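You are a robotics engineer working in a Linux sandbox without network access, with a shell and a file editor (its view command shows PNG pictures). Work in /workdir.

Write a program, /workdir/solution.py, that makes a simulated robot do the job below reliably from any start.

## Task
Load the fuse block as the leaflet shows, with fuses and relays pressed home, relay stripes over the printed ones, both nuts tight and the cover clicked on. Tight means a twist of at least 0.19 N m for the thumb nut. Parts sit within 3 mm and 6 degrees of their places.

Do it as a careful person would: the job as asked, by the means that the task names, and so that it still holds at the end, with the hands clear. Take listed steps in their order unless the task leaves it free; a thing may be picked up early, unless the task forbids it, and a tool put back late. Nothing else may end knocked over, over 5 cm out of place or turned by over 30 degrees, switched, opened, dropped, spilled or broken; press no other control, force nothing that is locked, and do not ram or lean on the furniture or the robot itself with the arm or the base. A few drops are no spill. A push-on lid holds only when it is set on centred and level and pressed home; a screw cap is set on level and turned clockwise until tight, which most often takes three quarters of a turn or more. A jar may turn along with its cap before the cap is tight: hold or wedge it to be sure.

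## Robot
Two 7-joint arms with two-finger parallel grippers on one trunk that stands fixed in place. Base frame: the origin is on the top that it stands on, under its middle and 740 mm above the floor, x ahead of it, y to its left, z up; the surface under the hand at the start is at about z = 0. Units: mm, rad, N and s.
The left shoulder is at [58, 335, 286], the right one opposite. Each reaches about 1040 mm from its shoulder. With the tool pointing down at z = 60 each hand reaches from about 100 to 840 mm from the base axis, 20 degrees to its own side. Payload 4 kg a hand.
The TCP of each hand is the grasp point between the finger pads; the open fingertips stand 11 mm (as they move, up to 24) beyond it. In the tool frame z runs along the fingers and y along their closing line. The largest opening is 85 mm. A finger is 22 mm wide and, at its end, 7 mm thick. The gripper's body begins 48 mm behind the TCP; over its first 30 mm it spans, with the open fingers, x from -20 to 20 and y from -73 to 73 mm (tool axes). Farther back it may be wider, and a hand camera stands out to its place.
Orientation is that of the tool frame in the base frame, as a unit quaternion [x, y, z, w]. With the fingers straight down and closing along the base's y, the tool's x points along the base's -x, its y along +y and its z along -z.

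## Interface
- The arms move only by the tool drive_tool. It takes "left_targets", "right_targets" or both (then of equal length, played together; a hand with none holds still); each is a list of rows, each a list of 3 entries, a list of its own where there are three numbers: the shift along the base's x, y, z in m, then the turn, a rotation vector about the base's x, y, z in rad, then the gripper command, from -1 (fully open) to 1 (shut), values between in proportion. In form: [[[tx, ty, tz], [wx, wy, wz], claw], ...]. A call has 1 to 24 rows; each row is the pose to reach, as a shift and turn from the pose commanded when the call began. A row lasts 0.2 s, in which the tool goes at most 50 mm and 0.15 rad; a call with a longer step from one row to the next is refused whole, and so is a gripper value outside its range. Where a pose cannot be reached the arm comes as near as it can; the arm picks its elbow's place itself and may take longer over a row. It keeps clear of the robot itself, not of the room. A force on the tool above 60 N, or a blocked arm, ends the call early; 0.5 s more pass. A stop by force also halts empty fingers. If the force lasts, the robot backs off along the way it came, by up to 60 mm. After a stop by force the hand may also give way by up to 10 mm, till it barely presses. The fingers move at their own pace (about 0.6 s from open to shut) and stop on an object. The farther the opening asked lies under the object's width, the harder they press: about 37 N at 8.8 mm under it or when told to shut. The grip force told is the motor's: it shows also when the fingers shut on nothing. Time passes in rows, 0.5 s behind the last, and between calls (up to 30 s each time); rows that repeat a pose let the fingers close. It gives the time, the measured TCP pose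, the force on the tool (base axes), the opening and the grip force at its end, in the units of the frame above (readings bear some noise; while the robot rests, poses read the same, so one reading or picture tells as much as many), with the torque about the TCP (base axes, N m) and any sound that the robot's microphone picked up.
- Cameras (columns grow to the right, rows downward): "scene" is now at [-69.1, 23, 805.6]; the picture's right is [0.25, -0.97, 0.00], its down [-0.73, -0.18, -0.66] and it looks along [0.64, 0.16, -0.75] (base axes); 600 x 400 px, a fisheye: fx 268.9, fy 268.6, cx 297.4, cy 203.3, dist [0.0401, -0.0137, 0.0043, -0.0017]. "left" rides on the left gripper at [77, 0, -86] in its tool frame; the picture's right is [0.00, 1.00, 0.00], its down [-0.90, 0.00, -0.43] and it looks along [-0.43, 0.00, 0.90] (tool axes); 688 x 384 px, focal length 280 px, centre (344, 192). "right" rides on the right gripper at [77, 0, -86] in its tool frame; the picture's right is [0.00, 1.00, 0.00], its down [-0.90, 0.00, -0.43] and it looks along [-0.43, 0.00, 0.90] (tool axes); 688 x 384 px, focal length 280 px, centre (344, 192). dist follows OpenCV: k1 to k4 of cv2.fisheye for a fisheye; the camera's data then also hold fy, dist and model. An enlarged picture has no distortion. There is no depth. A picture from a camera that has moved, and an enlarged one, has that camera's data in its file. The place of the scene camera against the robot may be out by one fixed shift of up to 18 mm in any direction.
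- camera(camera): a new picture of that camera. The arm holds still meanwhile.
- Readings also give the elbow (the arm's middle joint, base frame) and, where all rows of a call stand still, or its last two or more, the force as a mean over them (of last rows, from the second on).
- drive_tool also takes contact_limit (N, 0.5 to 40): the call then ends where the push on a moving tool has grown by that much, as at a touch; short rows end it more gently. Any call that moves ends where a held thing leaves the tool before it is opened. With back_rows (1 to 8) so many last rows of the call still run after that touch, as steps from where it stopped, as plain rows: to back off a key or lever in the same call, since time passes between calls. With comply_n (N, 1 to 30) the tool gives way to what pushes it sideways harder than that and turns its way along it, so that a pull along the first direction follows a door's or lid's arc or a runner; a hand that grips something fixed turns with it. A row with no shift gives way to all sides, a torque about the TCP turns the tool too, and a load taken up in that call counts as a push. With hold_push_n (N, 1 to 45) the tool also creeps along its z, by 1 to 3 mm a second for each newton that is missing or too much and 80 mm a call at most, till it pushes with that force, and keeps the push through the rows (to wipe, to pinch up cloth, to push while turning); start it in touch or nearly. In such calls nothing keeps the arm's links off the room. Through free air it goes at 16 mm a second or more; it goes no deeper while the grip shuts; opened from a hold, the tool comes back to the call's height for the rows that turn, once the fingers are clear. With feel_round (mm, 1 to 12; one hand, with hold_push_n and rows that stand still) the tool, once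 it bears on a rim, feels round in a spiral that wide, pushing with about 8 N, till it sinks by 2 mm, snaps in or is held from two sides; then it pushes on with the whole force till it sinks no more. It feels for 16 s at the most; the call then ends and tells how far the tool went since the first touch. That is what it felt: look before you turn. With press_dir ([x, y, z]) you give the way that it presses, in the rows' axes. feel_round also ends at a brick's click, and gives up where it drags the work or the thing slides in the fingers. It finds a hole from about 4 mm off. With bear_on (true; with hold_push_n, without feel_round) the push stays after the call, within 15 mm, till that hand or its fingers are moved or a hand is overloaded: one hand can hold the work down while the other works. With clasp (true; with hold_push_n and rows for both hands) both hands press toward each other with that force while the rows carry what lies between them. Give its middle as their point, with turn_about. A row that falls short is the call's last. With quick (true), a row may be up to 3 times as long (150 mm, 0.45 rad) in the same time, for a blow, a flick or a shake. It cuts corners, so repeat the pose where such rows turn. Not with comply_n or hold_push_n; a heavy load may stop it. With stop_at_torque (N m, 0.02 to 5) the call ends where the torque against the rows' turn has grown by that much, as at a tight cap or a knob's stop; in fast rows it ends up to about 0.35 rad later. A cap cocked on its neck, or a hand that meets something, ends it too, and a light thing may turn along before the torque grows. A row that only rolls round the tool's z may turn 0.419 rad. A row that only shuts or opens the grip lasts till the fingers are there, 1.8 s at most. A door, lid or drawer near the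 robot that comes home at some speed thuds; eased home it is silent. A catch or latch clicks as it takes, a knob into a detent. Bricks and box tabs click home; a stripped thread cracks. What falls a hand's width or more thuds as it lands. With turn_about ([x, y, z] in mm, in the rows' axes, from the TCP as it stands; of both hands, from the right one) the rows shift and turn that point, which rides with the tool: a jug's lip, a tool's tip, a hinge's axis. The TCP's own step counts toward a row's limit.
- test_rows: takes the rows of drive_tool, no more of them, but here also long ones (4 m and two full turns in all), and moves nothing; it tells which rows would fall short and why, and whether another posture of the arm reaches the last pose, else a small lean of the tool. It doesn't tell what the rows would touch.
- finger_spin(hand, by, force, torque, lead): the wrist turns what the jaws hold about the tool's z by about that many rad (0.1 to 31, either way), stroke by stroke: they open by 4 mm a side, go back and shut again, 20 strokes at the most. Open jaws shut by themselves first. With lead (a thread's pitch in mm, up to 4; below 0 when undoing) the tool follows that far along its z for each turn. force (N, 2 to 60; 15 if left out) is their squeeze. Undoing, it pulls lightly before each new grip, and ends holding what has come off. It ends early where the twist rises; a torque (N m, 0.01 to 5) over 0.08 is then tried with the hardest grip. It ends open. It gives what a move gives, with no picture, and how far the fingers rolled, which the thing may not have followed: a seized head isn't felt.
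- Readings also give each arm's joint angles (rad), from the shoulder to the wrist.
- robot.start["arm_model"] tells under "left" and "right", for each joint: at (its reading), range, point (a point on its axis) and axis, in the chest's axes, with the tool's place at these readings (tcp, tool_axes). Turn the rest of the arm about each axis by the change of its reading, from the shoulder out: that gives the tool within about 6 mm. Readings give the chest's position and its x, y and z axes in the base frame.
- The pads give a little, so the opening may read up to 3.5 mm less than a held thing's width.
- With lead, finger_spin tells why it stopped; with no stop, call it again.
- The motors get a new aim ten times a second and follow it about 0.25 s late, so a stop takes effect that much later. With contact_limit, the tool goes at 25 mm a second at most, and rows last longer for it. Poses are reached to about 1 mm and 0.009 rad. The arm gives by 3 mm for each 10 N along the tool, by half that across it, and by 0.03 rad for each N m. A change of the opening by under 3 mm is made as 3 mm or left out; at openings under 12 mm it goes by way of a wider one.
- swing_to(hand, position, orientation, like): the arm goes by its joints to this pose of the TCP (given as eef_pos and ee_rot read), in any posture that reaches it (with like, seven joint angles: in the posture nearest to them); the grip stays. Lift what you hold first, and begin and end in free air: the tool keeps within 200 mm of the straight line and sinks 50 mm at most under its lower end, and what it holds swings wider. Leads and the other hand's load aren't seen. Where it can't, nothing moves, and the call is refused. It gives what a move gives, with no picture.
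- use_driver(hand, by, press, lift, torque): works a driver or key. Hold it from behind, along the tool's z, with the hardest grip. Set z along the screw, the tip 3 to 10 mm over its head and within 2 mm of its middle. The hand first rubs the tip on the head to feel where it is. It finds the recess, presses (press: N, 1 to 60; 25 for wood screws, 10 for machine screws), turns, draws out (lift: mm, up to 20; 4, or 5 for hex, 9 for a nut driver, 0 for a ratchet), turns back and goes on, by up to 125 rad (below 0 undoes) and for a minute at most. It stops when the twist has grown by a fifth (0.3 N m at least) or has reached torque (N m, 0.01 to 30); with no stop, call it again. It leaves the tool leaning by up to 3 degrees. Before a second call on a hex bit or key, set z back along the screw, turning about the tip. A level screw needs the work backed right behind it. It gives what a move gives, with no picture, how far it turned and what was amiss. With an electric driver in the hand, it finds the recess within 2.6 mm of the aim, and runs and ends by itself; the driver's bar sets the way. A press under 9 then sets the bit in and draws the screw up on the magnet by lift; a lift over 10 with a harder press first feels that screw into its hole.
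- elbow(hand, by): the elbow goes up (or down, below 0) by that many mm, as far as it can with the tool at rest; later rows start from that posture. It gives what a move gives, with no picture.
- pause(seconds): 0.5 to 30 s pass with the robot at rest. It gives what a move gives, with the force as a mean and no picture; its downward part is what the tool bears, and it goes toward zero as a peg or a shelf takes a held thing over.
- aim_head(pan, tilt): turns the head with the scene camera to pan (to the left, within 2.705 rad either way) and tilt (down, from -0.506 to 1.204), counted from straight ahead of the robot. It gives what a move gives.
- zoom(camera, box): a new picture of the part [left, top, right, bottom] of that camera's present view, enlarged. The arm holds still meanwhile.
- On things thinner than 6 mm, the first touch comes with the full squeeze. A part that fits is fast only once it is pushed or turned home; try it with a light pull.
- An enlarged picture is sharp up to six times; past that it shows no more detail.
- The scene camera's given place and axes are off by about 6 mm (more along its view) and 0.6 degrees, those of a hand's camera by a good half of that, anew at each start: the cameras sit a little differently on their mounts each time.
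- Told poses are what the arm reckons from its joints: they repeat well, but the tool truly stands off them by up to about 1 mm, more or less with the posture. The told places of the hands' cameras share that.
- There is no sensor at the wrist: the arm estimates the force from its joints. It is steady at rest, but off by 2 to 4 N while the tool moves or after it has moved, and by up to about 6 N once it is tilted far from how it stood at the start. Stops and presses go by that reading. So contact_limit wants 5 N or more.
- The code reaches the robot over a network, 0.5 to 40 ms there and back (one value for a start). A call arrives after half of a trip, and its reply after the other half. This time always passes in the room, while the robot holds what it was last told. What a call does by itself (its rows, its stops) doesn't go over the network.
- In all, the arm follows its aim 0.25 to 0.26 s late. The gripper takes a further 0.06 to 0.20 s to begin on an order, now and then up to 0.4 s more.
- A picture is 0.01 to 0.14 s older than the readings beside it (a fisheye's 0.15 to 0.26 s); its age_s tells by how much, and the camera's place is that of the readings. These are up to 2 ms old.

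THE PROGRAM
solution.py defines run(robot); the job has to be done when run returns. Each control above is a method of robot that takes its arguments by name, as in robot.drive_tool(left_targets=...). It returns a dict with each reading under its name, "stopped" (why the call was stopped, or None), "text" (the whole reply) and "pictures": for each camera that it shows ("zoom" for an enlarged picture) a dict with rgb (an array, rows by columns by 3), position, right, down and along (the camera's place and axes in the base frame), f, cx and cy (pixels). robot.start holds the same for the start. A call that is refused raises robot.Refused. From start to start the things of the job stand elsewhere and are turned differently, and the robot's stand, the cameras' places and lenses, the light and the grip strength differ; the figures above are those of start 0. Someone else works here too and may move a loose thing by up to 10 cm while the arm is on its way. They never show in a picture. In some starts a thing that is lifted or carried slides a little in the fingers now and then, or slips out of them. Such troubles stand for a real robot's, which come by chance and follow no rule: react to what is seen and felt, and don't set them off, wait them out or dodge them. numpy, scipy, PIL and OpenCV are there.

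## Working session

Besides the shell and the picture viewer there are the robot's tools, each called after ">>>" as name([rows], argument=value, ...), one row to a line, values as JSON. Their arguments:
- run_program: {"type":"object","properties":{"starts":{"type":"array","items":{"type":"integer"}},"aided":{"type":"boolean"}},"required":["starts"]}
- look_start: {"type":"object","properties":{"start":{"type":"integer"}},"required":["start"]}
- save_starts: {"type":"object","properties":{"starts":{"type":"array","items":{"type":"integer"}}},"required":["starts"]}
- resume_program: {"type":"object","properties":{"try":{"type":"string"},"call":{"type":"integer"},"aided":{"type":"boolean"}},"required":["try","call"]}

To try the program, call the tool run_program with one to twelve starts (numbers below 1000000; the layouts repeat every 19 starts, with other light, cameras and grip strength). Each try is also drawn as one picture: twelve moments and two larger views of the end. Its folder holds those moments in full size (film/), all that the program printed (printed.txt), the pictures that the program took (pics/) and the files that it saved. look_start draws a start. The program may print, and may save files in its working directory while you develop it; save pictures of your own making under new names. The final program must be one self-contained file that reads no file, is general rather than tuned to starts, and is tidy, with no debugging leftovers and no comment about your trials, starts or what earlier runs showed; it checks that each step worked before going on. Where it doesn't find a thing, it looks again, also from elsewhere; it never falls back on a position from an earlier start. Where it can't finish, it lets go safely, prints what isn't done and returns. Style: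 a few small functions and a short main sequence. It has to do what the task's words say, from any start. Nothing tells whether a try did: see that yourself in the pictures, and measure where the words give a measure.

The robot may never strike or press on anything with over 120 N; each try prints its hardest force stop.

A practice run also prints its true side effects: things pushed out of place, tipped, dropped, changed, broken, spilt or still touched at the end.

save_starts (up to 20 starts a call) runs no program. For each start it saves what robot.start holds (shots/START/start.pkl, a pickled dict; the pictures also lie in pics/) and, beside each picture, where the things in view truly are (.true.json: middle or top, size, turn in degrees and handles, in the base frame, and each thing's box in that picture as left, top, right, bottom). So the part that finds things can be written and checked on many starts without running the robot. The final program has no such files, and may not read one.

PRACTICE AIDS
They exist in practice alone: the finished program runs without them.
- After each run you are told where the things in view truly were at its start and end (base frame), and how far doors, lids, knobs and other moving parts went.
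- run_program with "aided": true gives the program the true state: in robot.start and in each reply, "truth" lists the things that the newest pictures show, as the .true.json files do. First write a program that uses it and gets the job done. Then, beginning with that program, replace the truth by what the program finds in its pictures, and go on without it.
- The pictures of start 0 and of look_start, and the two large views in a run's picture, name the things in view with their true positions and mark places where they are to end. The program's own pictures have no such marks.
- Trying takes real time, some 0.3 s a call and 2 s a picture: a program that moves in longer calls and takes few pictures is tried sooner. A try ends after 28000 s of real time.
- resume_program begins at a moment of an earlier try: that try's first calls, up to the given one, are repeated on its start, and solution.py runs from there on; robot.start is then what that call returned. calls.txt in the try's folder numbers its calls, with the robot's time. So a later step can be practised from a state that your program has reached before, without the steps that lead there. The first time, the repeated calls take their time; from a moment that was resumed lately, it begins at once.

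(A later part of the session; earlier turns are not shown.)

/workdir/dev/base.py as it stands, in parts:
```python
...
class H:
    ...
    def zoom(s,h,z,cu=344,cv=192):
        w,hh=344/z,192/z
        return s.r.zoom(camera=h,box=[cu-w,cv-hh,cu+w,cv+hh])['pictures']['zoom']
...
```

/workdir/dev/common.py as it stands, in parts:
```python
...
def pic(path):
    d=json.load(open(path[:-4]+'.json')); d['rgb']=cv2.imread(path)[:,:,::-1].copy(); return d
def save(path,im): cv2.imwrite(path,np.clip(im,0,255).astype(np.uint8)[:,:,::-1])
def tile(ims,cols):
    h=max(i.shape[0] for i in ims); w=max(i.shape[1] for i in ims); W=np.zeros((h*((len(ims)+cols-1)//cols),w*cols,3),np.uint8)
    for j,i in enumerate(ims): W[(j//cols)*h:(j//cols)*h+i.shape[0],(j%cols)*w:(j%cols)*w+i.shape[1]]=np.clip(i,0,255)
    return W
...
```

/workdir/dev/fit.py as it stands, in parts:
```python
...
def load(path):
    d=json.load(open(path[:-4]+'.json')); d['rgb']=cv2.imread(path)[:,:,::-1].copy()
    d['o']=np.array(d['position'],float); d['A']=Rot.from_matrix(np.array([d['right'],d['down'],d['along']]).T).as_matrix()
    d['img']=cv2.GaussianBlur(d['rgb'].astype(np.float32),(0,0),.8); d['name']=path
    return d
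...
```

View /workdir/pics/m.png

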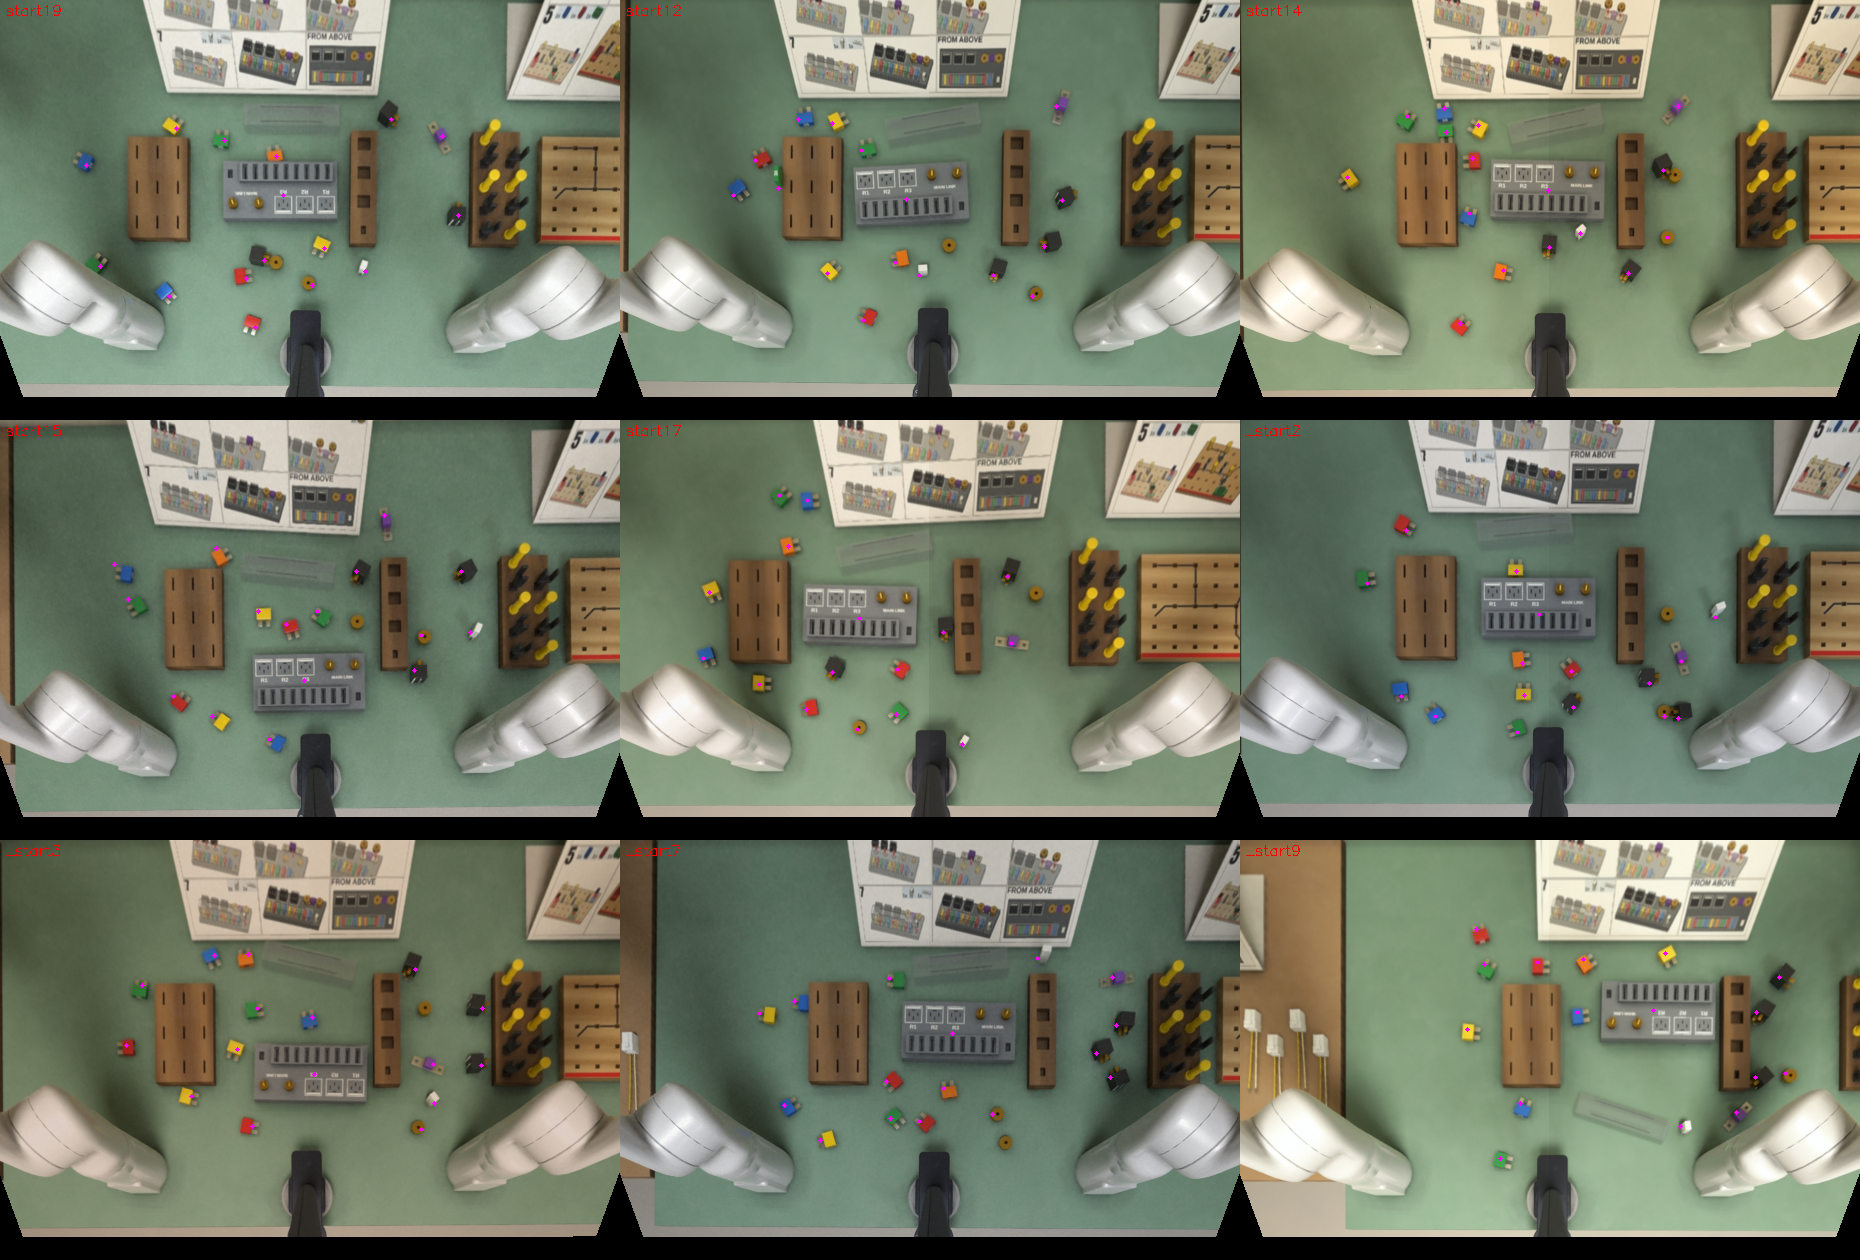

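```bash
cd /workdir; ls; ls src dev runs; cat src/10_geometry.py src/30_camera.py
```

```text
dev
pics
runs
shots
solution.py
src
start0
dev:
base.py
blk.pkl
blk.py
collect.py
common.py
e1.py
e2.py
e3.py
e4.py
e5.py
fit.py
mont.py
t1.py

runs:
002_start1
003_start0
004_start0
005_start1
005_start2
005_start3
005_start4
005_start5
005_start6
006_start0
007_start0
008_start0
009_start0
010_start0
011_start19
012_start12
012_start14
012_start15
012_start17
012_start2
012_start3
012_start7
012_start9

src:
10_geometry.py
30_camera.py
50_arm.py
"""Load the fuse block as its leaflet shows.

The head camera finds the parts; the hand cameras, calibrated on the block, measure them by
fitting their outlines. Fuses and relays lie on their sides, so one hand picks each up and
passes it to the other, which plugs it in from above. Lengths are in mm; poses are 4 x 4.
"""
from collections import namedtuple
from itertools import product

import cv2
import numpy as np
from scipy.spatial import ConvexHull
from scipy.spatial.transform import Rotation

DEG = np.pi / 180
X, Y, Z = np.eye(3)


class Trouble(Exception):
    """A step did not work out."""


# ---------------------------------------------------------------- poses

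def shift(x=0.0, y=0.0, z=0.0):
    pose = np.eye(4)
    pose[:3, 3] = x, y, z
    return pose


def turn(vector):
    pose = np.eye(4)
    pose[:3, :3] = cv2.Rodrigues(np.asarray(vector, float))[0]
    return pose


def frame(origin, z, x):
    """The pose at origin with this z axis and an x axis as near to x as can be."""
    z = unit(z)
    x = unit(x - z * np.dot(x, z))
    pose = shift(*origin)
    pose[:3, :3] = np.column_stack([x, np.cross(z, x), z])
    return pose


def inverse(pose):
    return np.linalg.inv(pose)


def place(pose, points):
    return np.asarray(points, float) @ pose[:3, :3].T + pose[:3, 3]


def unit(v):
    v = np.asarray(v, float)
    return v / np.maximum(np.linalg.norm(v, axis=-1, keepdims=True), 1e-9)


def length(v):
    return np.linalg.norm(v, axis=-1)


def heading(angle):
    return np.array([np.cos(angle), np.sin(angle), 0.0])


def rotation_between(a, b):
    return Rotation.from_matrix(b[:3, :3] @ a[:3, :3].T).as_rotvec()


def gap(a, b):
    """Distance and angle between two poses."""
    return length(b[:3, 3] - a[:3, 3]), length(rotation_between(a, b))


def nudged(pose, move, rotation=(0, 0, 0)):
    """The pose shifted, and turned about its own origin, in base axes."""
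    result = turn(rotation) @ pose
    result[:3, 3] = pose[:3, 3] + move
    return result


def blend(a, b, share):
    return nudged(a, share * (b[:3, 3] - a[:3, 3]), share * rotation_between(a, b))


# ---------------------------------------------------------------- pictures

class View:
    """One pinhole picture with its camera's pose."""

    def __init__(self, picture, correction=np.eye(4)):
        self.told = frame(picture["position"], picture["along"], np.array(picture["right"]))
        self.pose = self.told @ correction
        self.f, self.centre = picture["f"], np.array([picture["cx"], picture["cy"]]) - 0.5
        self.rgb = cv2.GaussianBlur(picture["rgb"].astype(np.float32), (0, 0), 0.8)
        self.size = np.array(self.rgb.shape[1::-1])

    @property
    def eye(self):
        return self.pose[:3, 3]

    def local(self, points):
        return (np.asarray(points, float) - self.eye) @ self.pose[:3, :3]

    def project(self, points):
        q = self.local(points)
        return q[..., :2] / np.maximum(q[..., 2:], 1.0) * self.f + self.centre

    def ray(self, pixel):
        return unit(self.pose[:3, :3] @ np.append((pixel - self.centre) / self.f, 1.0))

    def on_level(self, pixel, z):
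        ray = self.ray(pixel)
        return self.eye + ray * (z - self.eye[2]) / ray[2]

    def inside(self, pixels, margin=0):
        return ((pixels >= margin) & (pixels <= self.size - 1 - margin)).all(-1)

    def top_view(self, grid, z, image=None):
        """The picture laid out on a map of the level z, and where it covers that map."""
        pixels = self.project(grid.points(z))
        return sample(self.rgb if image is None else image, pixels), self.inside(pixels)


class Grid:
    """A map of the table: rows run along y, columns along x."""

    def __init__(self, low, high, cell):
        self.low, self.cell = np.array(low[:2], float), cell
        self.shape = tuple(np.round((np.array(high[:2]) - self.low) / cell).astype(int)[::-1])

    def points(self, z):
        rows, columns = np.indices(self.shape)
        return np.dstack([self.low[0] + columns * self.cell, self.low[1] + rows * self.cell,
                          np.full(self.shape, float(z))])

    def point(self, pixel, z=0.0):
        return np.append(self.low + np.asarray(pixel) * self.cell, z)

    def pixels(self, points):
        return (np.asarray(points)[..., :2] - self.low) / self.cell

    def read(self, image, points):
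        cells = np.clip(np.round(self.pixels(points)).astype(int), 0, np.array(self.shape[::-1]) - 1)
        return image[cells[..., 1], cells[..., 0]]


def sample(image, pixels):
    return cv2.remap(image, pixels.astype(np.float32), None, cv2.INTER_LINEAR,
                     borderMode=cv2.BORDER_REPLICATE)
```

```bash
cd /workdir; cat src/50_arm.py; cat dev/common.py dev/collect.py
```

```text
# ---------------------------------------------------------------- arms

CAMERA = frame((77, 0, -86), (-0.43, 0, 0.903), Y)    # in the tool frame
PICTURE, FOCAL = np.array([688.0, 384.0]), 280.0
WRIST = 310.0                                         # from the wrist joint to the TCP


def fingertip(opening):
    """How far the fingertips stand beyond the TCP."""
    return np.sqrt(57.15 ** 2 - (opening / 2 - 4.9) ** 2) - 32.6


def hand_balls(opening):
    """Balls (x, y, z, radius) that fill the hand behind its pads, in the tool frame."""
    half, tip = opening / 2, fingertip(opening)
    links = [(0, s * y, z, r) for s in (1, -1) for y, z, r in (
        (half + 8, tip - 42, 14), (half * 0.7 + 26, tip - 56, 14), (half * 0.3 + 46, -62, 15))]
    body = [(0, 0, z, r) for z, r in ((-72, 30), (-105, 42), (-150, 44), (-200, 46), (-255, 48),
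                                      (-WRIST, 55))]
    fittings = [(83, 0, -98, 21), (-43, 0, -108, 26), (60, 25, -162, 27), (60, -25, -162, 27)]
    return np.array(links + body + fittings, float)


def rod_distance(points, a, b):
    along = np.clip((points - a) @ (b - a) / np.dot(b - a, b - a), 0, 1)
    return length(points - a - along[:, None] * (b - a))


class Kinematics:
    """Forward and inverse kinematics of one arm, from the robot's own arm model."""

    def __init__(self, start, name):
        model = start["arm_model"][name]
        chest = frame(start["chest position"], start["chest axes"][2], np.array(start["chest axes"][0]))
        self.zero, self.range = np.array(model["at"]), np.array(model["range"])
        self.points = place(chest, model["point"])
        self.axes = unit(np.array(model["axis"]) @ chest[:3, :3].T)
        self.tool = chest @ frame(model["tcp"], model["tool_axes"][2], np.array(model["tool_axes"][0]))
        self.foot = self.points[0] * (1, 1, 0)

    def forward(self, joints):
        """The tool's pose, and each joint's point and axis."""
        chain, points, axes = np.eye(4), [], []
        for point, axis, angle in zip(self.points, self.axes, joints - self.zero):
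            points.append(chain[:3, :3] @ point + chain[:3, 3])
            axes.append(chain[:3, :3] @ axis)
            link = turn(axis * angle)
            link[:3, 3] = point - link[:3, :3] @ point
            chain = chain @ link
        return chain @ self.tool, np.array(points), np.array(axes)

    def solve(self, pose, swivel=0.0, seed=None):
        """Joint angles for a tool pose with the third joint at swivel, or None."""
        out = pose[:3, 3] - WRIST * pose[:3, 2] - self.foot
        if not 250 < length(out - (0, 0, self.points[1, 2])) < 722:
            return None
        azimuth = self.axes[0, 2] * np.arctan2(out[1], out[0])
        joints = np.array([azimuth + swivel, 0.5, swivel, 1.7, 0, 1, 0] if seed is None else seed, float)
        free = [0, 1, 3, 4, 5, 6]
        for _ in range(30):
            tool, points, axes = self.forward(joints)
            error = np.append((pose[:3, 3] - tool[:3, 3]) / 300, rotation_between(tool, pose))
            if np.abs(error).max() < 5e-4:
                return self.within_range(joints)
            jacobian = np.vstack([np.cross(axes, tool[:3, 3] - points).T / 300, axes.T])[:, free]
            step = jacobian.T @ np.linalg.solve(jacobian @ jacobian.T + 1e-3 * np.eye(6), error)
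            joints[free] += step * min(1, 0.6 / np.abs(step).max())
        return None

    def within_range(self, joints):
        if joints[5] < 0:
            joints = joints * (1, 1, 1, 1, 1, -1, 1) + (0, 0, 0, 0, np.pi, 0, np.pi)
        joints = (joints + np.pi) % (2 * np.pi) - np.pi
        fits = (joints > self.range[:, 0] + 0.04).all() and (joints < self.range[:, 1] - 0.04).all()
        return joints if fits and joints[5] > 0.15 else None


class Arm:
    """Moves one hand and takes its pictures."""

    def __init__(self, robot, name, readings):
        self.robot, self.name, self.readings = robot, name, readings
        self.side = 1 if name == "left" else -1
        self.kinematics = Kinematics(robot.start, name)
        self.aim, self.width, self.correction = self.pose, 85.0, np.eye(4)

    def reading(self, key):
        return np.array(self.readings[f"{self.name}_{key}"], float)

    @property
    def pose(self):
        return shift(*self.reading("eef_pos")) @ turn(Rotation.from_quat(self.reading("ee_rot")).as_rotvec())

    @property
    def joints(self):
        return self.reading("joint angles")

    @property
    def opening(self):
        return float(self.reading("opening"))

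    def call(self, control, **arguments):
        reply = getattr(self.robot, control)(**arguments)
        self.readings.update(reply)
        return reply

    def play(self, poses, **options):
        """Runs through the poses, a row each. Gives the reply of the last call."""
        claw = float(np.clip(1 - self.width / 42.5, -1, 1))
        for first in range(0, len(poses), 24):
            part = poses[first:first + 24]
            rows = [[((pose - self.aim)[:3, 3] / 1000).round(4).tolist(),
                     rotation_between(self.aim, pose).tolist(), claw] for pose in part]
            reply = self.call("drive_tool", **{self.name + "_targets": rows}, **options)
            distance, angle = gap(part[-1], self.pose)
            if reply["stopped"] or "hold_push_n" in options or distance > 12 or angle > 0.08:
                self.aim = self.pose
                break
            unloaded = length(self.reading("ft_force")) < 6 and gap(self.aim, part[-1])[0] > 1
            self.aim = blend(part[-1], self.pose, 0.3 if unloaded else 0)
        return reply

    def line(self, target, step=30.0, rest=0, **options):
        """A straight move."""
        distance, angle = gap(self.aim, target)
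        count = int(max(distance / step, angle / 0.12)) + 1
        poses = [blend(self.aim, target, (i + 1) / count) for i in range(count)]
        return self.play(poses + [target] * rest, **options)

    def follow(self, path):
        """A move along a path of joint angles, ending in its last posture."""
        poses = [self.kinematics.forward(joints)[0] for joints in path]
        rows, last = [], self.aim
        for pose, later in zip(poses[1:], poses[2:] + [None]):
            if later is None or gap(last, later)[0] > 45 or gap(last, later)[1] > 0.14:
                rows.append(pose)
                last = pose
        self.play(rows)
        if np.abs(self.joints - path[-1]).max() > 0.2 or gap(self.pose, poses[-1])[0] > 12:
            self.swing(poses[-1], path[-1])

    def swing(self, pose, joints):
        try:
            self.call("swing_to", hand=self.name, position=pose[:3, 3].tolist(), like=joints.tolist(),
                      orientation=Rotation.from_matrix(pose[:3, :3]).as_quat().tolist())
        except self.robot.Refused:
            return
        self.aim = self.pose

    def grip(self, width):
        """Sets the fingers and gives the opening that they come to."""
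        self.width = width
        self.play([self.aim] * 3)
        return self.opening

    def look(self, point, span):
        """An enlarged picture about the point, some span mm high."""
        q = place(inverse(self.pose @ CAMERA), point)
        half = PICTURE / 2 / np.clip(PICTURE[1] * q[2] / FOCAL / span, 1.0, 6.0)
        middle = np.clip(PICTURE / 2 + FOCAL * q[:2] / q[2], half, PICTURE - half)
        reply = self.robot.zoom(camera=self.name, box=np.append(middle - half, middle + half).tolist())
        return View(reply["pictures"]["zoom"], self.correction)


def joint_path(start, end):
    count = int(np.abs(end - start).max() / 0.015) + 2
    return np.linspace(start, end, count)


def viewpoint(target, distance, azimuth, slant):
    """The tool pose whose camera looks at the target from that side, slant off the vertical."""
    back = heading(azimuth) * np.sin(slant) + Z * np.cos(slant)
    return frame(target + distance * back, -back, np.cross(heading(azimuth), Z)) @ inverse(CAMERA)


import glob, json, sys, os, time
import numpy as np, cv2
np.set_printoptions(precision=2, suppress=True, linewidth=200)
def source(upto=99):
    return ''.join(open(f).read() for f in sorted(glob.glob('/workdir/src/*.py')) if int(os.path.basename(f)[:2])<=upto)
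def pic(path):
    d=json.load(open(path[:-4]+'.json')); d['rgb']=cv2.imread(path)[:,:,::-1].copy(); return d
def save(path,im): cv2.imwrite(path,np.clip(im,0,255).astype(np.uint8)[:,:,::-1])
def tile(ims,cols):
    h=max(i.shape[0] for i in ims); w=max(i.shape[1] for i in ims); W=np.zeros((h*((len(ims)+cols-1)//cols),w*cols,3),np.uint8)
    for j,i in enumerate(ims): W[(j//cols)*h:(j//cols)*h+i.shape[0],(j%cols)*w:(j%cols)*w+i.shape[1]]=np.clip(i,0,255)
    return W
DATA=sorted(glob.glob('/workdir/runs/011_*')+glob.glob('/workdir/runs/012_*'))
import json
def run(robot):
    rd=dict(robot.start); arms=[Arm(robot,n,rd) for n in ('left','right')]
    def go(a,T):
        q=a.kinematics.solve(T)
        if q is None: return False
        a.follow(joint_path(a.joints,q)); a.line(T)
        return True
    def park(a): go(a,frame((300,a.side*560,320),-Z,heading(a.side*-.5)))
    for a in arms: park(a)
    r=robot.aim_head(pan=0,tilt=1.1)
    pic=robot.camera(camera='scene')['pictures']['scene']; T=frame(pic['position'],pic['along'],np.array(pic['right']))
    for y0,y1 in ((-30,600),(-600,30)):
        q=place(inverse(T),[(x,y,0) for x in (-20,300,660) for y in (y0,y1)])
        uv=unit(q[:,:2])*np.arctan2(length(q[:,:2]),q[:,2])[:,None]*pic['f']+(pic['cx'],pic['cy'])
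        r=robot.zoom(camera='scene',box=np.append(uv.min(0),uv.max(0)).tolist())
    truth=r['truth']; json.dump(truth,open('truth.json','w'))
    b=truth[0]; c=np.array(b['centre'])*[1,1,0]+[0,0,20]; log=[]
    def best(a,c,d,az0,sl):
        for k in (0,1,-1,2,-2,3,-3,4,-4,5,-5,6):
            T=viewpoint(c,d,az0+k*.4,sl)
            if a.kinematics.solve(T) is not None: return T
    for a in arms:
        az=np.arctan2(*(c-a.kinematics.foot)[1::-1])
        for da,sl in ((-2,25),(0,25),(2,25),(1,5)):
            T=best(a,c,250,az+da,sl*DEG)
            if T is not None and go(a,T): a.look(c,190); log.append((a.name,'block',c.tolist(),a.pose.tolist()))
        seen=set()
        for t in truth[1:]:
            c2=np.array(t['centre'],float)
            if (c2[1]>0)!=(a.side>0) or (t['name'] in seen and t['name']!='relay' and t['tilt']>80) or length((c2-a.kinematics.foot)[:2])<200: continue
            seen.add(t['name'])
            T=best(a,c2,230,np.arctan2(*(c2-a.kinematics.foot)[1::-1])+2.2,5*DEG)
            if T is not None and go(a,T): a.look(c2,130); log.append((a.name,t['name'],c2.tolist(),a.pose.tolist()))
        if a.side>0:
            c2=np.array([480,b['centre'][1]*.7,25]); T=best(a,c2,260,2.0,10*DEG)
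            if T is not None and go(a,T): a.look(c2,220); log.append((a.name,'cover',c2.tolist(),a.pose.tolist()))
        park(a)
    json.dump(log,open('log.json','w'))
```

```bash
cd /workdir; cat dev/fit.py dev/blk.py dev/t1.py; cat runs/011_start19/truth.json | head -c 3000; ls runs/011_start19/pics
```

```text
import numpy as np, cv2, json
from scipy.spatial.transform import Rotation as Rot
from scipy.optimize import least_squares
from scipy.ndimage import map_coordinates
np.set_printoptions(precision=2, suppress=True, linewidth=200)
def Rz(a): return Rot.from_rotvec([0,0,a]).as_matrix()
def RV(v): return Rot.from_rotvec(v).as_matrix()
D=np.deg2rad
def load(path):
    d=json.load(open(path[:-4]+'.json')); d['rgb']=cv2.imread(path)[:,:,::-1].copy()
    d['o']=np.array(d['position'],float); d['A']=Rot.from_matrix(np.array([d['right'],d['down'],d['along']]).T).as_matrix()
    d['img']=cv2.GaussianBlur(d['rgb'].astype(np.float32),(0,0),.8); d['name']=path
    return d
def proj(v,P,c=np.zeros(6)):
    A=v['A']@RV(c[3:]); o=v['o']+v['A']@c[:3]
    q=(P-o)@A
    return q[...,:2]/q[...,2:]*v['f']+[v['cx'],v['cy']]
def samp(segs,n=8):
    segs=np.array(segs,float); t=(np.arange(n)+.5)/n*.8+.1
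    P=segs[:,:1]+(segs[:,1:]-segs[:,:1])*t[None,:,None]
    T=np.repeat((segs[:,1]-segs[:,0])[:,None],n,1)
    return P.reshape(-1,3),(T/np.linalg.norm(T,axis=2,keepdims=True)).reshape(-1,3)
def search(v,uv,nrm,w,pol=None,thr=4):
    s=np.arange(-w,w+.01,.5)
    pts=uv[:,None]+nrm[:,None]*s[None,:,None]
    pr=np.stack([map_coordinates(v['img'][...,k],[pts[...,1]-.5,pts[...,0]-.5],order=1,mode='nearest') for k in range(3)],-1)
    g=pr[:,2:]-pr[:,:-2]
    m=np.linalg.norm(g,axis=2)
    if pol is not None:
        m=np.where(pol[:,None]==0,m,np.maximum(0,g.sum(2)*pol[:,None]/1.7))
    ss=s[1:-1]; k=np.argmax(m*np.exp(-.5*(ss/w*1.2)**2),1); k=np.clip(k,2,len(ss)-3); i=np.arange(len(uv))
    a,b,c=m[i,k-2],m[i,k],m[i,k+2]
    off=ss[k]+np.clip(.5*(a-c)/np.minimum(a-2*b+c,-1e-6),-1,1)
    H,W=v['img'].shape[:2]
    ok=(b>thr)&(uv[:,0]>w)&(uv[:,0]<W-w)&(uv[:,1]>w)&(uv[:,1]<H-w)
    return off,ok
def rect(cx,cy,w,h,z):
    c=[(cx-w/2,cy-h/2,z),(cx+w/2,cy-h/2,z),(cx+w/2,cy+h/2,z),(cx-w/2,cy+h/2,z)]
    return [(c[i],c[(i+1)%4]) for i in range(4)]
def circ(cx,cy,r,z,n=12):
    a=np.arange(n)*2*np.pi/n; c=np.c_[cx+r*np.cos(a),cy+r*np.sin(a),0*a+z]; t=np.c_[-np.sin(a),np.cos(a),0*a]*.05
    return [(c[i]-t[i],c[i]+t[i]) for i in range(n)]
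def bundle(views,model,par,fixed=(),widths=(14,8,4,3,2.5),viewsig=.4,draw=None,prior={},camsig=4,n=8):
    """model(par dict, view index)-> segs(world), pol"""
    names=[k for k in par if k not in fixed]; x=np.r_[[par[k] for k in names],np.zeros(6+6*len(views))]; N=len(names)
    def un(x): p=dict(par); p.update(zip(names,x[:N])); return p
    def cam(x,i): c=x[N:N+6]+x[N+6+6*i:N+12+6*i]; return np.r_[c[:3],c[3:]/200]
    for w in widths:
        obs=[]
        for i,v in enumerate(views):
            segs,pol=model(un(x),i); P,T=samp(segs,n); pol=np.repeat(pol,n)
            uv=proj(v,P,cam(x,i)); t=proj(v,P+T*.1,cam(x,i))-uv; t/=np.linalg.norm(t,axis=1)[:,None]; nr=np.c_[t[:,1],-t[:,0]]
            off,ok=search(v,uv,nr,w,pol); obs.append((uv+nr*off[:,None],nr,ok))
        def res(x):
            r=[]; p=un(x)
            for i,v in enumerate(views):
                P,_=samp(model(p,i)[0],n); m,nr,ok=obs[i]
                e=((proj(v,P[ok],cam(x,i))-m[ok])*nr[ok]).sum(1)/max(.4,w/8)
                r.append(np.sign(e)*np.sqrt(np.log1p(e*e))*.5)
            r+= [x[N:N+3]/camsig,x[N+3:N+6]/camsig*3,(x[N+6:].reshape(-1,6)/[viewsig,viewsig,viewsig,viewsig*.6,viewsig*.6,viewsig*.6]).ravel(),np.array([(p[k]-par[k])/prior.get(k,(3 if w<5 else .1)) for k in names])]
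            return np.concatenate(r)
        x=least_squares(res,x,max_nfev=8,diff_step=None,x_scale=1).x
    p=un(x); print({k:round(float(p[k]),2) for k in names}); print('cam',x[N:N+3],np.rad2deg(x[N+3:N+6]/200))
    out=[]
    for i,v in enumerate(views):
        P,_=samp(model(p,i)[0],n); m,nr,ok=obs[i]; uv=proj(v,P,cam(x,i)); e=((uv-m)*nr).sum(1)[ok]
        print(i,'n',ok.sum(),'med|e| %.2f'%np.median(abs(e)),'view',x[N+6+6*i:N+9+6*i],np.rad2deg(x[N+9+6*i:N+12+6*i]/200))
        im=cv2.resize(v['rgb'],None,fx=2,fy=2,interpolation=cv2.INTER_CUBIC)
        for a in uv: cv2.circle(im,(int(np.clip(a[0],-9,999)*32-8),int(np.clip(a[1],-9,999)*32-8)),16,(255,0,0),-1,cv2.LINE_AA,4)
        out.append(im)
    if draw:
        for i,im in enumerate(out): cv2.imwrite(f'{draw}{i}.png',im[:,:,::-1])
    return p,[cam(x,i) for i in range(len(views))]
from fit import *
import pickle
views=[load(f'/workdir/runs/006_start0/pics/{k:03d}_zoom.png') for k in (4,7,9,11,13,16)]
par=dict(X=330.2,Y=55.9,yaw=90.5,top=20,rx=-48,rp=42,ry=30,fo=34,fi=32,sw=29,sh=4,sy=13,strip=25,fx=-12,fp=20,fy=-31.5,pw=9.5,pl=30,stw=182,stl=36,stx=-12,sty=-31,hx=97,hy=-31.5,hw=9,hl=16,s1=42,s2=92,sy2=29,sr=9.5,sz=28,L=224,W=112,
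  b1y=8,b1l=7,b1w=1.6,b2x=8.4,b2y=0,b3y=-7.5)
def model(p,i):
    S=[];pol=[]
    def add(s,q): S.extend(s); pol.extend([q]*len(s))
    z=p['top']
    for k in (-1,0,1):
        x=p['rx']+k*p['rp']; y=p['ry']
        add(rect(x,y,p['fo'],p['fo'],z),1); add(rect(x,y,p['fi'],p['fi'],z),-1); add(rect(x,y+p['sy'],p['sw'],p['sh'],z),1)
        add(rect(x,y+p['b1y'],p['b1l'],p['b1w'],z),-1)
        for a,b in ((p['b2x'],p['b2y']),(-p['b2x'],p['b2y']),(0,p['b3y'])): add(rect(x+a,y+b,p['b1w'],p['b1l'],z),-1)
    for k in range(-4,5): add(rect(p['fx']+k*p['fp'],p['fy'],p['pw'],p['pl'],p['strip']),-1)
    add(rect(p['stx'],p['sty'],p['stw'],p['stl'],p['strip']),0); add(rect(p['hx'],p['hy'],p['hw'],p['hl'],z),-1)
    add(rect(0,0,p['L'],p['W'],z),0)
    if i<4:
      for s in ('s1','s2'): add(circ(p[s],p['sy2'],p['sr'],p['sz']),0)
    S=np.array(S,float)@Rz(D(p['yaw'])).T+[p['X'],p['Y'],0]
    return S,np.array(pol)
p,c=bundle(views,model,par,fixed=('L',),prior=dict(X=3,Y=3,yaw=1,top=1),draw='/workdir/pics/b',n=4,widths=(14,12,10,8,5,4,3,2.5,2.5),viewsig=.6)
pickle.dump((p,c),open('blk.pkl','wb'))
from common import *
exec(source())
out=[]
for r in DATA:
    fs=sorted(glob.glob(r+'/pics/*zoom.png'))[:2]; g=Grid((-120,-620),(720,620),2)
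    a,ma=View(pic(fs[0])).top_view(g,0); b,mb=View(pic(fs[1])).top_view(g,0)
    im=np.where((ma&((g.points(0)[...,1]>0)|~mb))[...,None],a,b*mb[...,None]).copy()
    for t in json.load(open(r+'/truth.json')):
        cv2.circle(im,tuple(g.pixels(t['centre']).astype(int)),2,(255,0,255),-1)
    im=np.ascontiguousarray(im.transpose(1,0,2)[::-1,::-1]); cv2.putText(im,r[-7:],(5,15),0,.5,(255,0,0)); out.append(im)
    print(r,View(pic(fs[0])).f)
save('/workdir/pics/m.png',tile(out,3))
[{"name": "fuse block", "centre": [329.0, 52.0, 23.0], "size": [224.0, 112.0, 45.0], "yaw": 91.0, "tilt": 0, "foot_top_z": [0.0, 45.0]}, {"name": "main fuse link", "centre": [446.0, -266.0, 8.0], "size": [68.0, 18.0, 15.0], "yaw": 30.0, "tilt": 0, "foot_top_z": [0.0, 15.0]}, {"name": "fuse puller", "centre": [177.0, -112.0, 19.0], "size": [12.0, 18.0, 38.0], "yaw": 72.0, "tilt": 0, "foot_top_z": [0.0, 38.0]}, {"name": "yellow fuse", "centre": [222.0, -29.0, 5.0], "size": [9.0, 30.0, 35.0], "yaw": 156.0, "tilt": 89, "foot_top_z": [0.0, 9.0]}, {"name": "red fuse", "centre": [64.0, 109.0, 5.0], "size": [9.0, 30.0, 35.0], "yaw": 162.0, "tilt": 89, "foot_top_z": [0.0, 9.0]}, {"name": "green fuse", "centre": [186.0, 418.0, 5.0], "size": [9.0, 30.0, 35.0], "yaw": -39.0, "tilt": 89, "foot_top_z": [0.0, 9.0]}, {"name": "blue fuse", "centre": [389.0, 447.0, 5.0], "size": [9.0, 30.0, 35.0], "yaw": 63.0, "tilt": 89, "foot_top_z": [0.0, 9.0]}, {"name": "yellow fuse", "centre": [463.0, 266.0, 5.0], "size": [9.0, 30.0, 35.0], "yaw": -34.0, "tilt": 89, "foot_top_z": [0.0, 9.0]}, {"name": "orange fuse", "centre": [407.0, 66.0, 5.0], "size": [9.0, 30.0, 35.0], "yaw": 13.0, "tilt": 89, "foot_top_z": [0.0, 9.0]}, {"name": "green fuse", "centre": [438.0, 171.0, 5.0], "size": [9.0, 30.0, 35.0], "yaw": -6.0, "tilt": 89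, "foot_top_z": [0.0, 9.0]}, {"name": "red fuse", "centre": [163.0, 126.0, 5.0], "size": [9.0, 30.0, 35.0], "yaw": -83.0, "tilt": 89, "foot_top_z": [0.0, 9.0]}, {"name": "blue fuse", "centre": [126.0, 280.0, 5.0], "size": [9.0, 30.0, 35.0], "yaw": 42.0, "tilt": 89, "foot_top_z": [0.0, 9.0]}, {"name": "relay", "centre": [289.0, -298.0, 14.0], "size": [28.0, 28.0, 38.0], "yaw": -2.0, "tilt": 90, "foot_top_z": [0.0, 28.0]}, {"name": "relay", "centre": [480.0, -164.0, 14.0], "size": [28.0, 28.0, 38.0], "yaw": -128.0, "tilt": 90, "foot_top_z": [0.0, 28.0]}, {"name": "relay", "centre": [199.0, 91.0, 14.0], "size": [28.0, 28.0, 38.0], "yaw": -101.0, "tilt": 90, "foot_top_z": [0.0, 28.0]}, {"name": "thumb nut", "centre": [149.0, -5.0, 7.0], "size": [26.0, 26.0, 14.0], "yaw": 159.0, "tilt": 0, "foot_top_z": [0.0, 14.0]}]000_left.json
000_left.png
000_right.json
000_right.png
000_scene.json
000_scene.png
008_scene.json
008_scene.png
009_zoom.json
009_zoom.png
010_zoom.json
010_zoom.png
015_zoom.json
015_zoom.png
020_zoom.json
020_zoom.png
025_zoom.json
025_zoom.png
028_zoom.json
028_zoom.png
033_zoom.json
033_zoom.png
037_zoom.json
037_zoom.png
040_zoom.json
040_zoom.png
043_zoom.json
043_zoom.png
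047_zoom.json
047_zoom.png
051_zoom.json
051_zoom.png
056_zoom.json
056_zoom.png
065_zoom.json
065_zoom.png
070_zoom.json
070_zoom.png
075_zoom.json
075_zoom.png
079_zoom.json
079_zoom.png
082_zoom.json
082_zoom.png
087_zoom.json
087_zoom.png
090_zoom.json
090_zoom.png
095_zoom.json
095_zoom.png
098_zoom.json
098_zoom.png
103_zoom.json
103_zoom.png
```

View /workdir/start0/pics/000_scene.png

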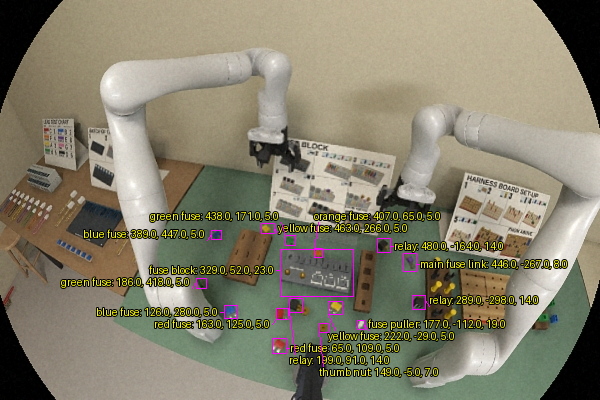

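```bash
cd /workdir; cat dev/e4.py; echo ------; cat dev/e5.py; echo -----; cat dev/mont.py; cat runs/011_start19/log.json | python3 -c "
import json,sys
for e in json.load(sys.stdin): print(e[0],e[1],e[2])"; python3 -c "
import json
d=json.load(open('/workdir/shots/0/pics/000_scene.true.json')) if False else None
"; ls shots/0 shots/0/pics; nproc
```

```text
def goq(b,h,q,tag=''):
    k=Kin(b.r.start,h); p,R,_,_=k.fk(np.array(q)); t0=b.last['time_s']
    q0=np.array(b.last[h+'_joint angles']); path=np.array([k.fk(q0+(q-q0)*t)[0] for t in np.linspace(0,1,11)])
    try:
        b.call('swing_to',hand=h,position=list(p),orientation=list(Rot.from_matrix(R).as_quat()),like=list(q))
        print(tag,'ok dt %.1f'%(b.last['time_s']-t0),np.array(b.last[h+'_joint angles'])-q,'z',path[:,2].round())
    except b.r.Refused as e: print(tag,'REFUSED',e,'z',path[:,2].round())
def run(robot):
    b=H(robot); h='right'
    swing(b,'left',[400,350,250],Rz(D(180))@DOWN)
    q0=np.array([1.07,.3,0,2.14,0,.7,-1.43]); q1=np.array([0.29,0.52,0.,2.21,-1.43,0.75,2.55])
    goq(b,h,q0); goq(b,h,q1,'direct'); goq(b,h,q0); goq(b,h,np.r_[q0[:6],2.55],'j7'); goq(b,h,q1,'rest')
    goq(b,h,q0); goq(b,h,(q0+q1)/2,'half'); goq(b,h,q1,'half2')
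    swing(b,h,[350,-40,120],Rz(D(180))@DOWN)
    def rel(d,n=1,hold=0,**k):
        rows=[[list(np.array(d)*(i+1)/n/1000),[0,0,0],-1] for i in range(n)]; rows+=[rows[-1]]*hold
        b.call('drive_tool',right_targets=rows,**k); p,R=b.pose(h)
        rel.c=rel.c+d
        print(d,n,hold,k,'err',p-rel.c,np.rad2deg(Rot.from_matrix(R@(Rz(D(180))@DOWN).T).as_rotvec()),b.last['right_ft_force'])
    rel.c=np.array([350,-40,120.])
    for i in range(2): rel([0,0,0],2)
    for i in range(5): rel([0,0,-2])
    for i in range(4): rel([0,0,-2],6)
    for i in range(4): rel([.3,0,0],1)
    for i in range(4): rel([0,.3,0],1)
    for i in range(3): rel([0,0,-10],1)
    for i in range(3): rel([0,0,10],1,6)
    for i in range(3): rel([0,0,-10],10,0,contact_limit=10)
    for i in range(3): rel([0,0,0],4)
------
def goq(b,h,q,tag=''):
    k=Kin(b.r.start,h); p,R,_,_=k.fk(np.array(q)); t0=b.last['time_s']
    q0=np.array(b.last[h+'_joint angles']); path=np.array([k.fk(q0+(q-q0)*t)[0] for t in np.linspace(0,1,11)])
    try:
        b.call('swing_to',hand=h,position=list(p),orientation=list(Rot.from_matrix(R).as_quat()),like=list(q))
        print(tag,'ok dt %.1f'%(b.last['time_s']-t0),np.array(b.last[h+'_joint angles'])-q,'z',path[:,2].round())
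    except b.r.Refused as e: print(tag,'REFUSED',e,'z',path[:,2].round())

def frame(z,x):
    z=np.array(z,float); z/=np.linalg.norm(z); x=np.array(x,float); x-=z*(x@z); x/=np.linalg.norm(x)
    return np.array([x,np.cross(z,x),z]).T
def run(robot):
    b=H(robot); h=A='right'
    swing(b,'left',[400,350,250],Rz(D(180))@DOWN)
    swing(b,h,[350,-40,120],Rz(D(180))@DOWN)
    for ax in range(3):
        out=[]
        for i in range(16):
            d=np.zeros(3); d[ax]=.15e-3
            b.call('drive_tool',right_targets=[[list(d),[0,0,0],-1]]); out.append(' '.join('%.1f'%v for v in b.pose(h)[0]-[350,-40,120]))
        print(ax,' | '.join(out))
    for ax in range(3):
        out=[]
        for i in range(14):
            d=np.zeros(3); d[ax]=.002
            b.call('drive_tool',right_targets=[[[0,0,0],list(d),-1]]); out.append(' '.join('%.0f'%v for v in 1000*Rot.from_matrix(b.pose(h)[1]@(Rz(D(180))@DOWN).T).as_rotvec()))
        print('r',ax,' | '.join(out),b.pose(h)[0])
    a=D(157); bl=np.array([np.cos(a),np.sin(a),0]); c=np.array([222,-29,4.5])-bl*6.5
    R=frame([0,0,-1],-bl)
    b.grip(A,44)
    swing(b,A,c+[0,0,100],R)
    b.move(A,c*[1,1,0]+[0,0,24],R,step=20); b.grip(A,20,5); b.move(A,c+[0,0,120],R)
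    q0=np.array(b.last['right_joint angles']); q1=np.array([0.29,0.52,0.,2.21,-1.43,0.75,2.55])
    goq(b,h,q1,'direct'); goq(b,h,q0); goq(b,h,np.r_[q0[:6],2.55],'j7'); goq(b,h,q1,'rest')
    q2=q0+[0,-.2,0,0,0,.2,0]
    goq(b,h,q0); goq(b,h,q2,'up'); goq(b,h,q1,'from up'); b.show(h)
-----
import sys
from PIL import Image, ImageDraw
out=sys.argv[1]; cols=int(sys.argv[2]); sc=float(sys.argv[3]); fs=sys.argv[4:]
ims=[Image.open(f).convert('RGB') for f in fs]
ims=[i.resize((int(i.width*sc),int(i.height*sc)),Image.LANCZOS) for i in ims]
w=max(i.width for i in ims); h=max(i.height for i in ims)
W=Image.new('RGB',(w*cols,h*((len(ims)+cols-1)//cols)))
for j,(im,f) in enumerate(zip(ims,fs)):
    ImageDraw.Draw(im).text((3,3),f.split('/')[-1][:-4],fill=(255,255,0))
    W.paste(im,((j%cols)*w,(j//cols)*h))
W.save(out)
left block [329.0, 52.0, 20.0]
left block [329.0, 52.0, 20.0]
left block [329.0, 52.0, 20.0]
left block [329.0, 52.0, 20.0]
left red fuse [64.0, 109.0, 5.0]
left blue fuse [389.0, 447.0, 5.0]
left yellow fuse [463.0, 266.0, 5.0]
left orange fuse [407.0, 66.0, 5.0]
left green fuse [438.0, 171.0, 5.0]
left relay [199.0, 91.0, 14.0]
left cover [480.0, 36.4, 25.0]
right block [329.0, 52.0, 20.0]
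right block [329.0, 52.0, 20.0]
right block [329.0, 52.0, 20.0]
right block [329.0, 52.0, 20.0]
right main fuse link [446.0, -266.0, 8.0]
right fuse puller [177.0, -112.0, 19.0]
right yellow fuse [222.0, -29.0, 5.0]
right relay [289.0, -298.0, 14.0]
right relay [480.0, -164.0, 14.0]
right thumb nut [149.0, -5.0, 7.0]
shots/0:
pics
start.pkl

shots/0/pics:
000_left.json
000_left.png
000_left.true.json
000_right.json
000_right.png
000_right.true.json
000_scene.json
000_scene.png
000_scene.true.json
2
```

```bash
cd /workdir; python3 - <<'E'
import sys; sys.path.insert(0,'dev')
from common import *
fs=sorted(glob.glob('runs/011_start19/pics/*zoom.png'))[2:]
ims=[cv2.resize(pic(f)['rgb'],None,fx=.62,fy=.62,interpolation=cv2.INTER_AREA) for f in fs]
save('pics/m.png',tile(ims,4))
E
```

```text
(no output)
```

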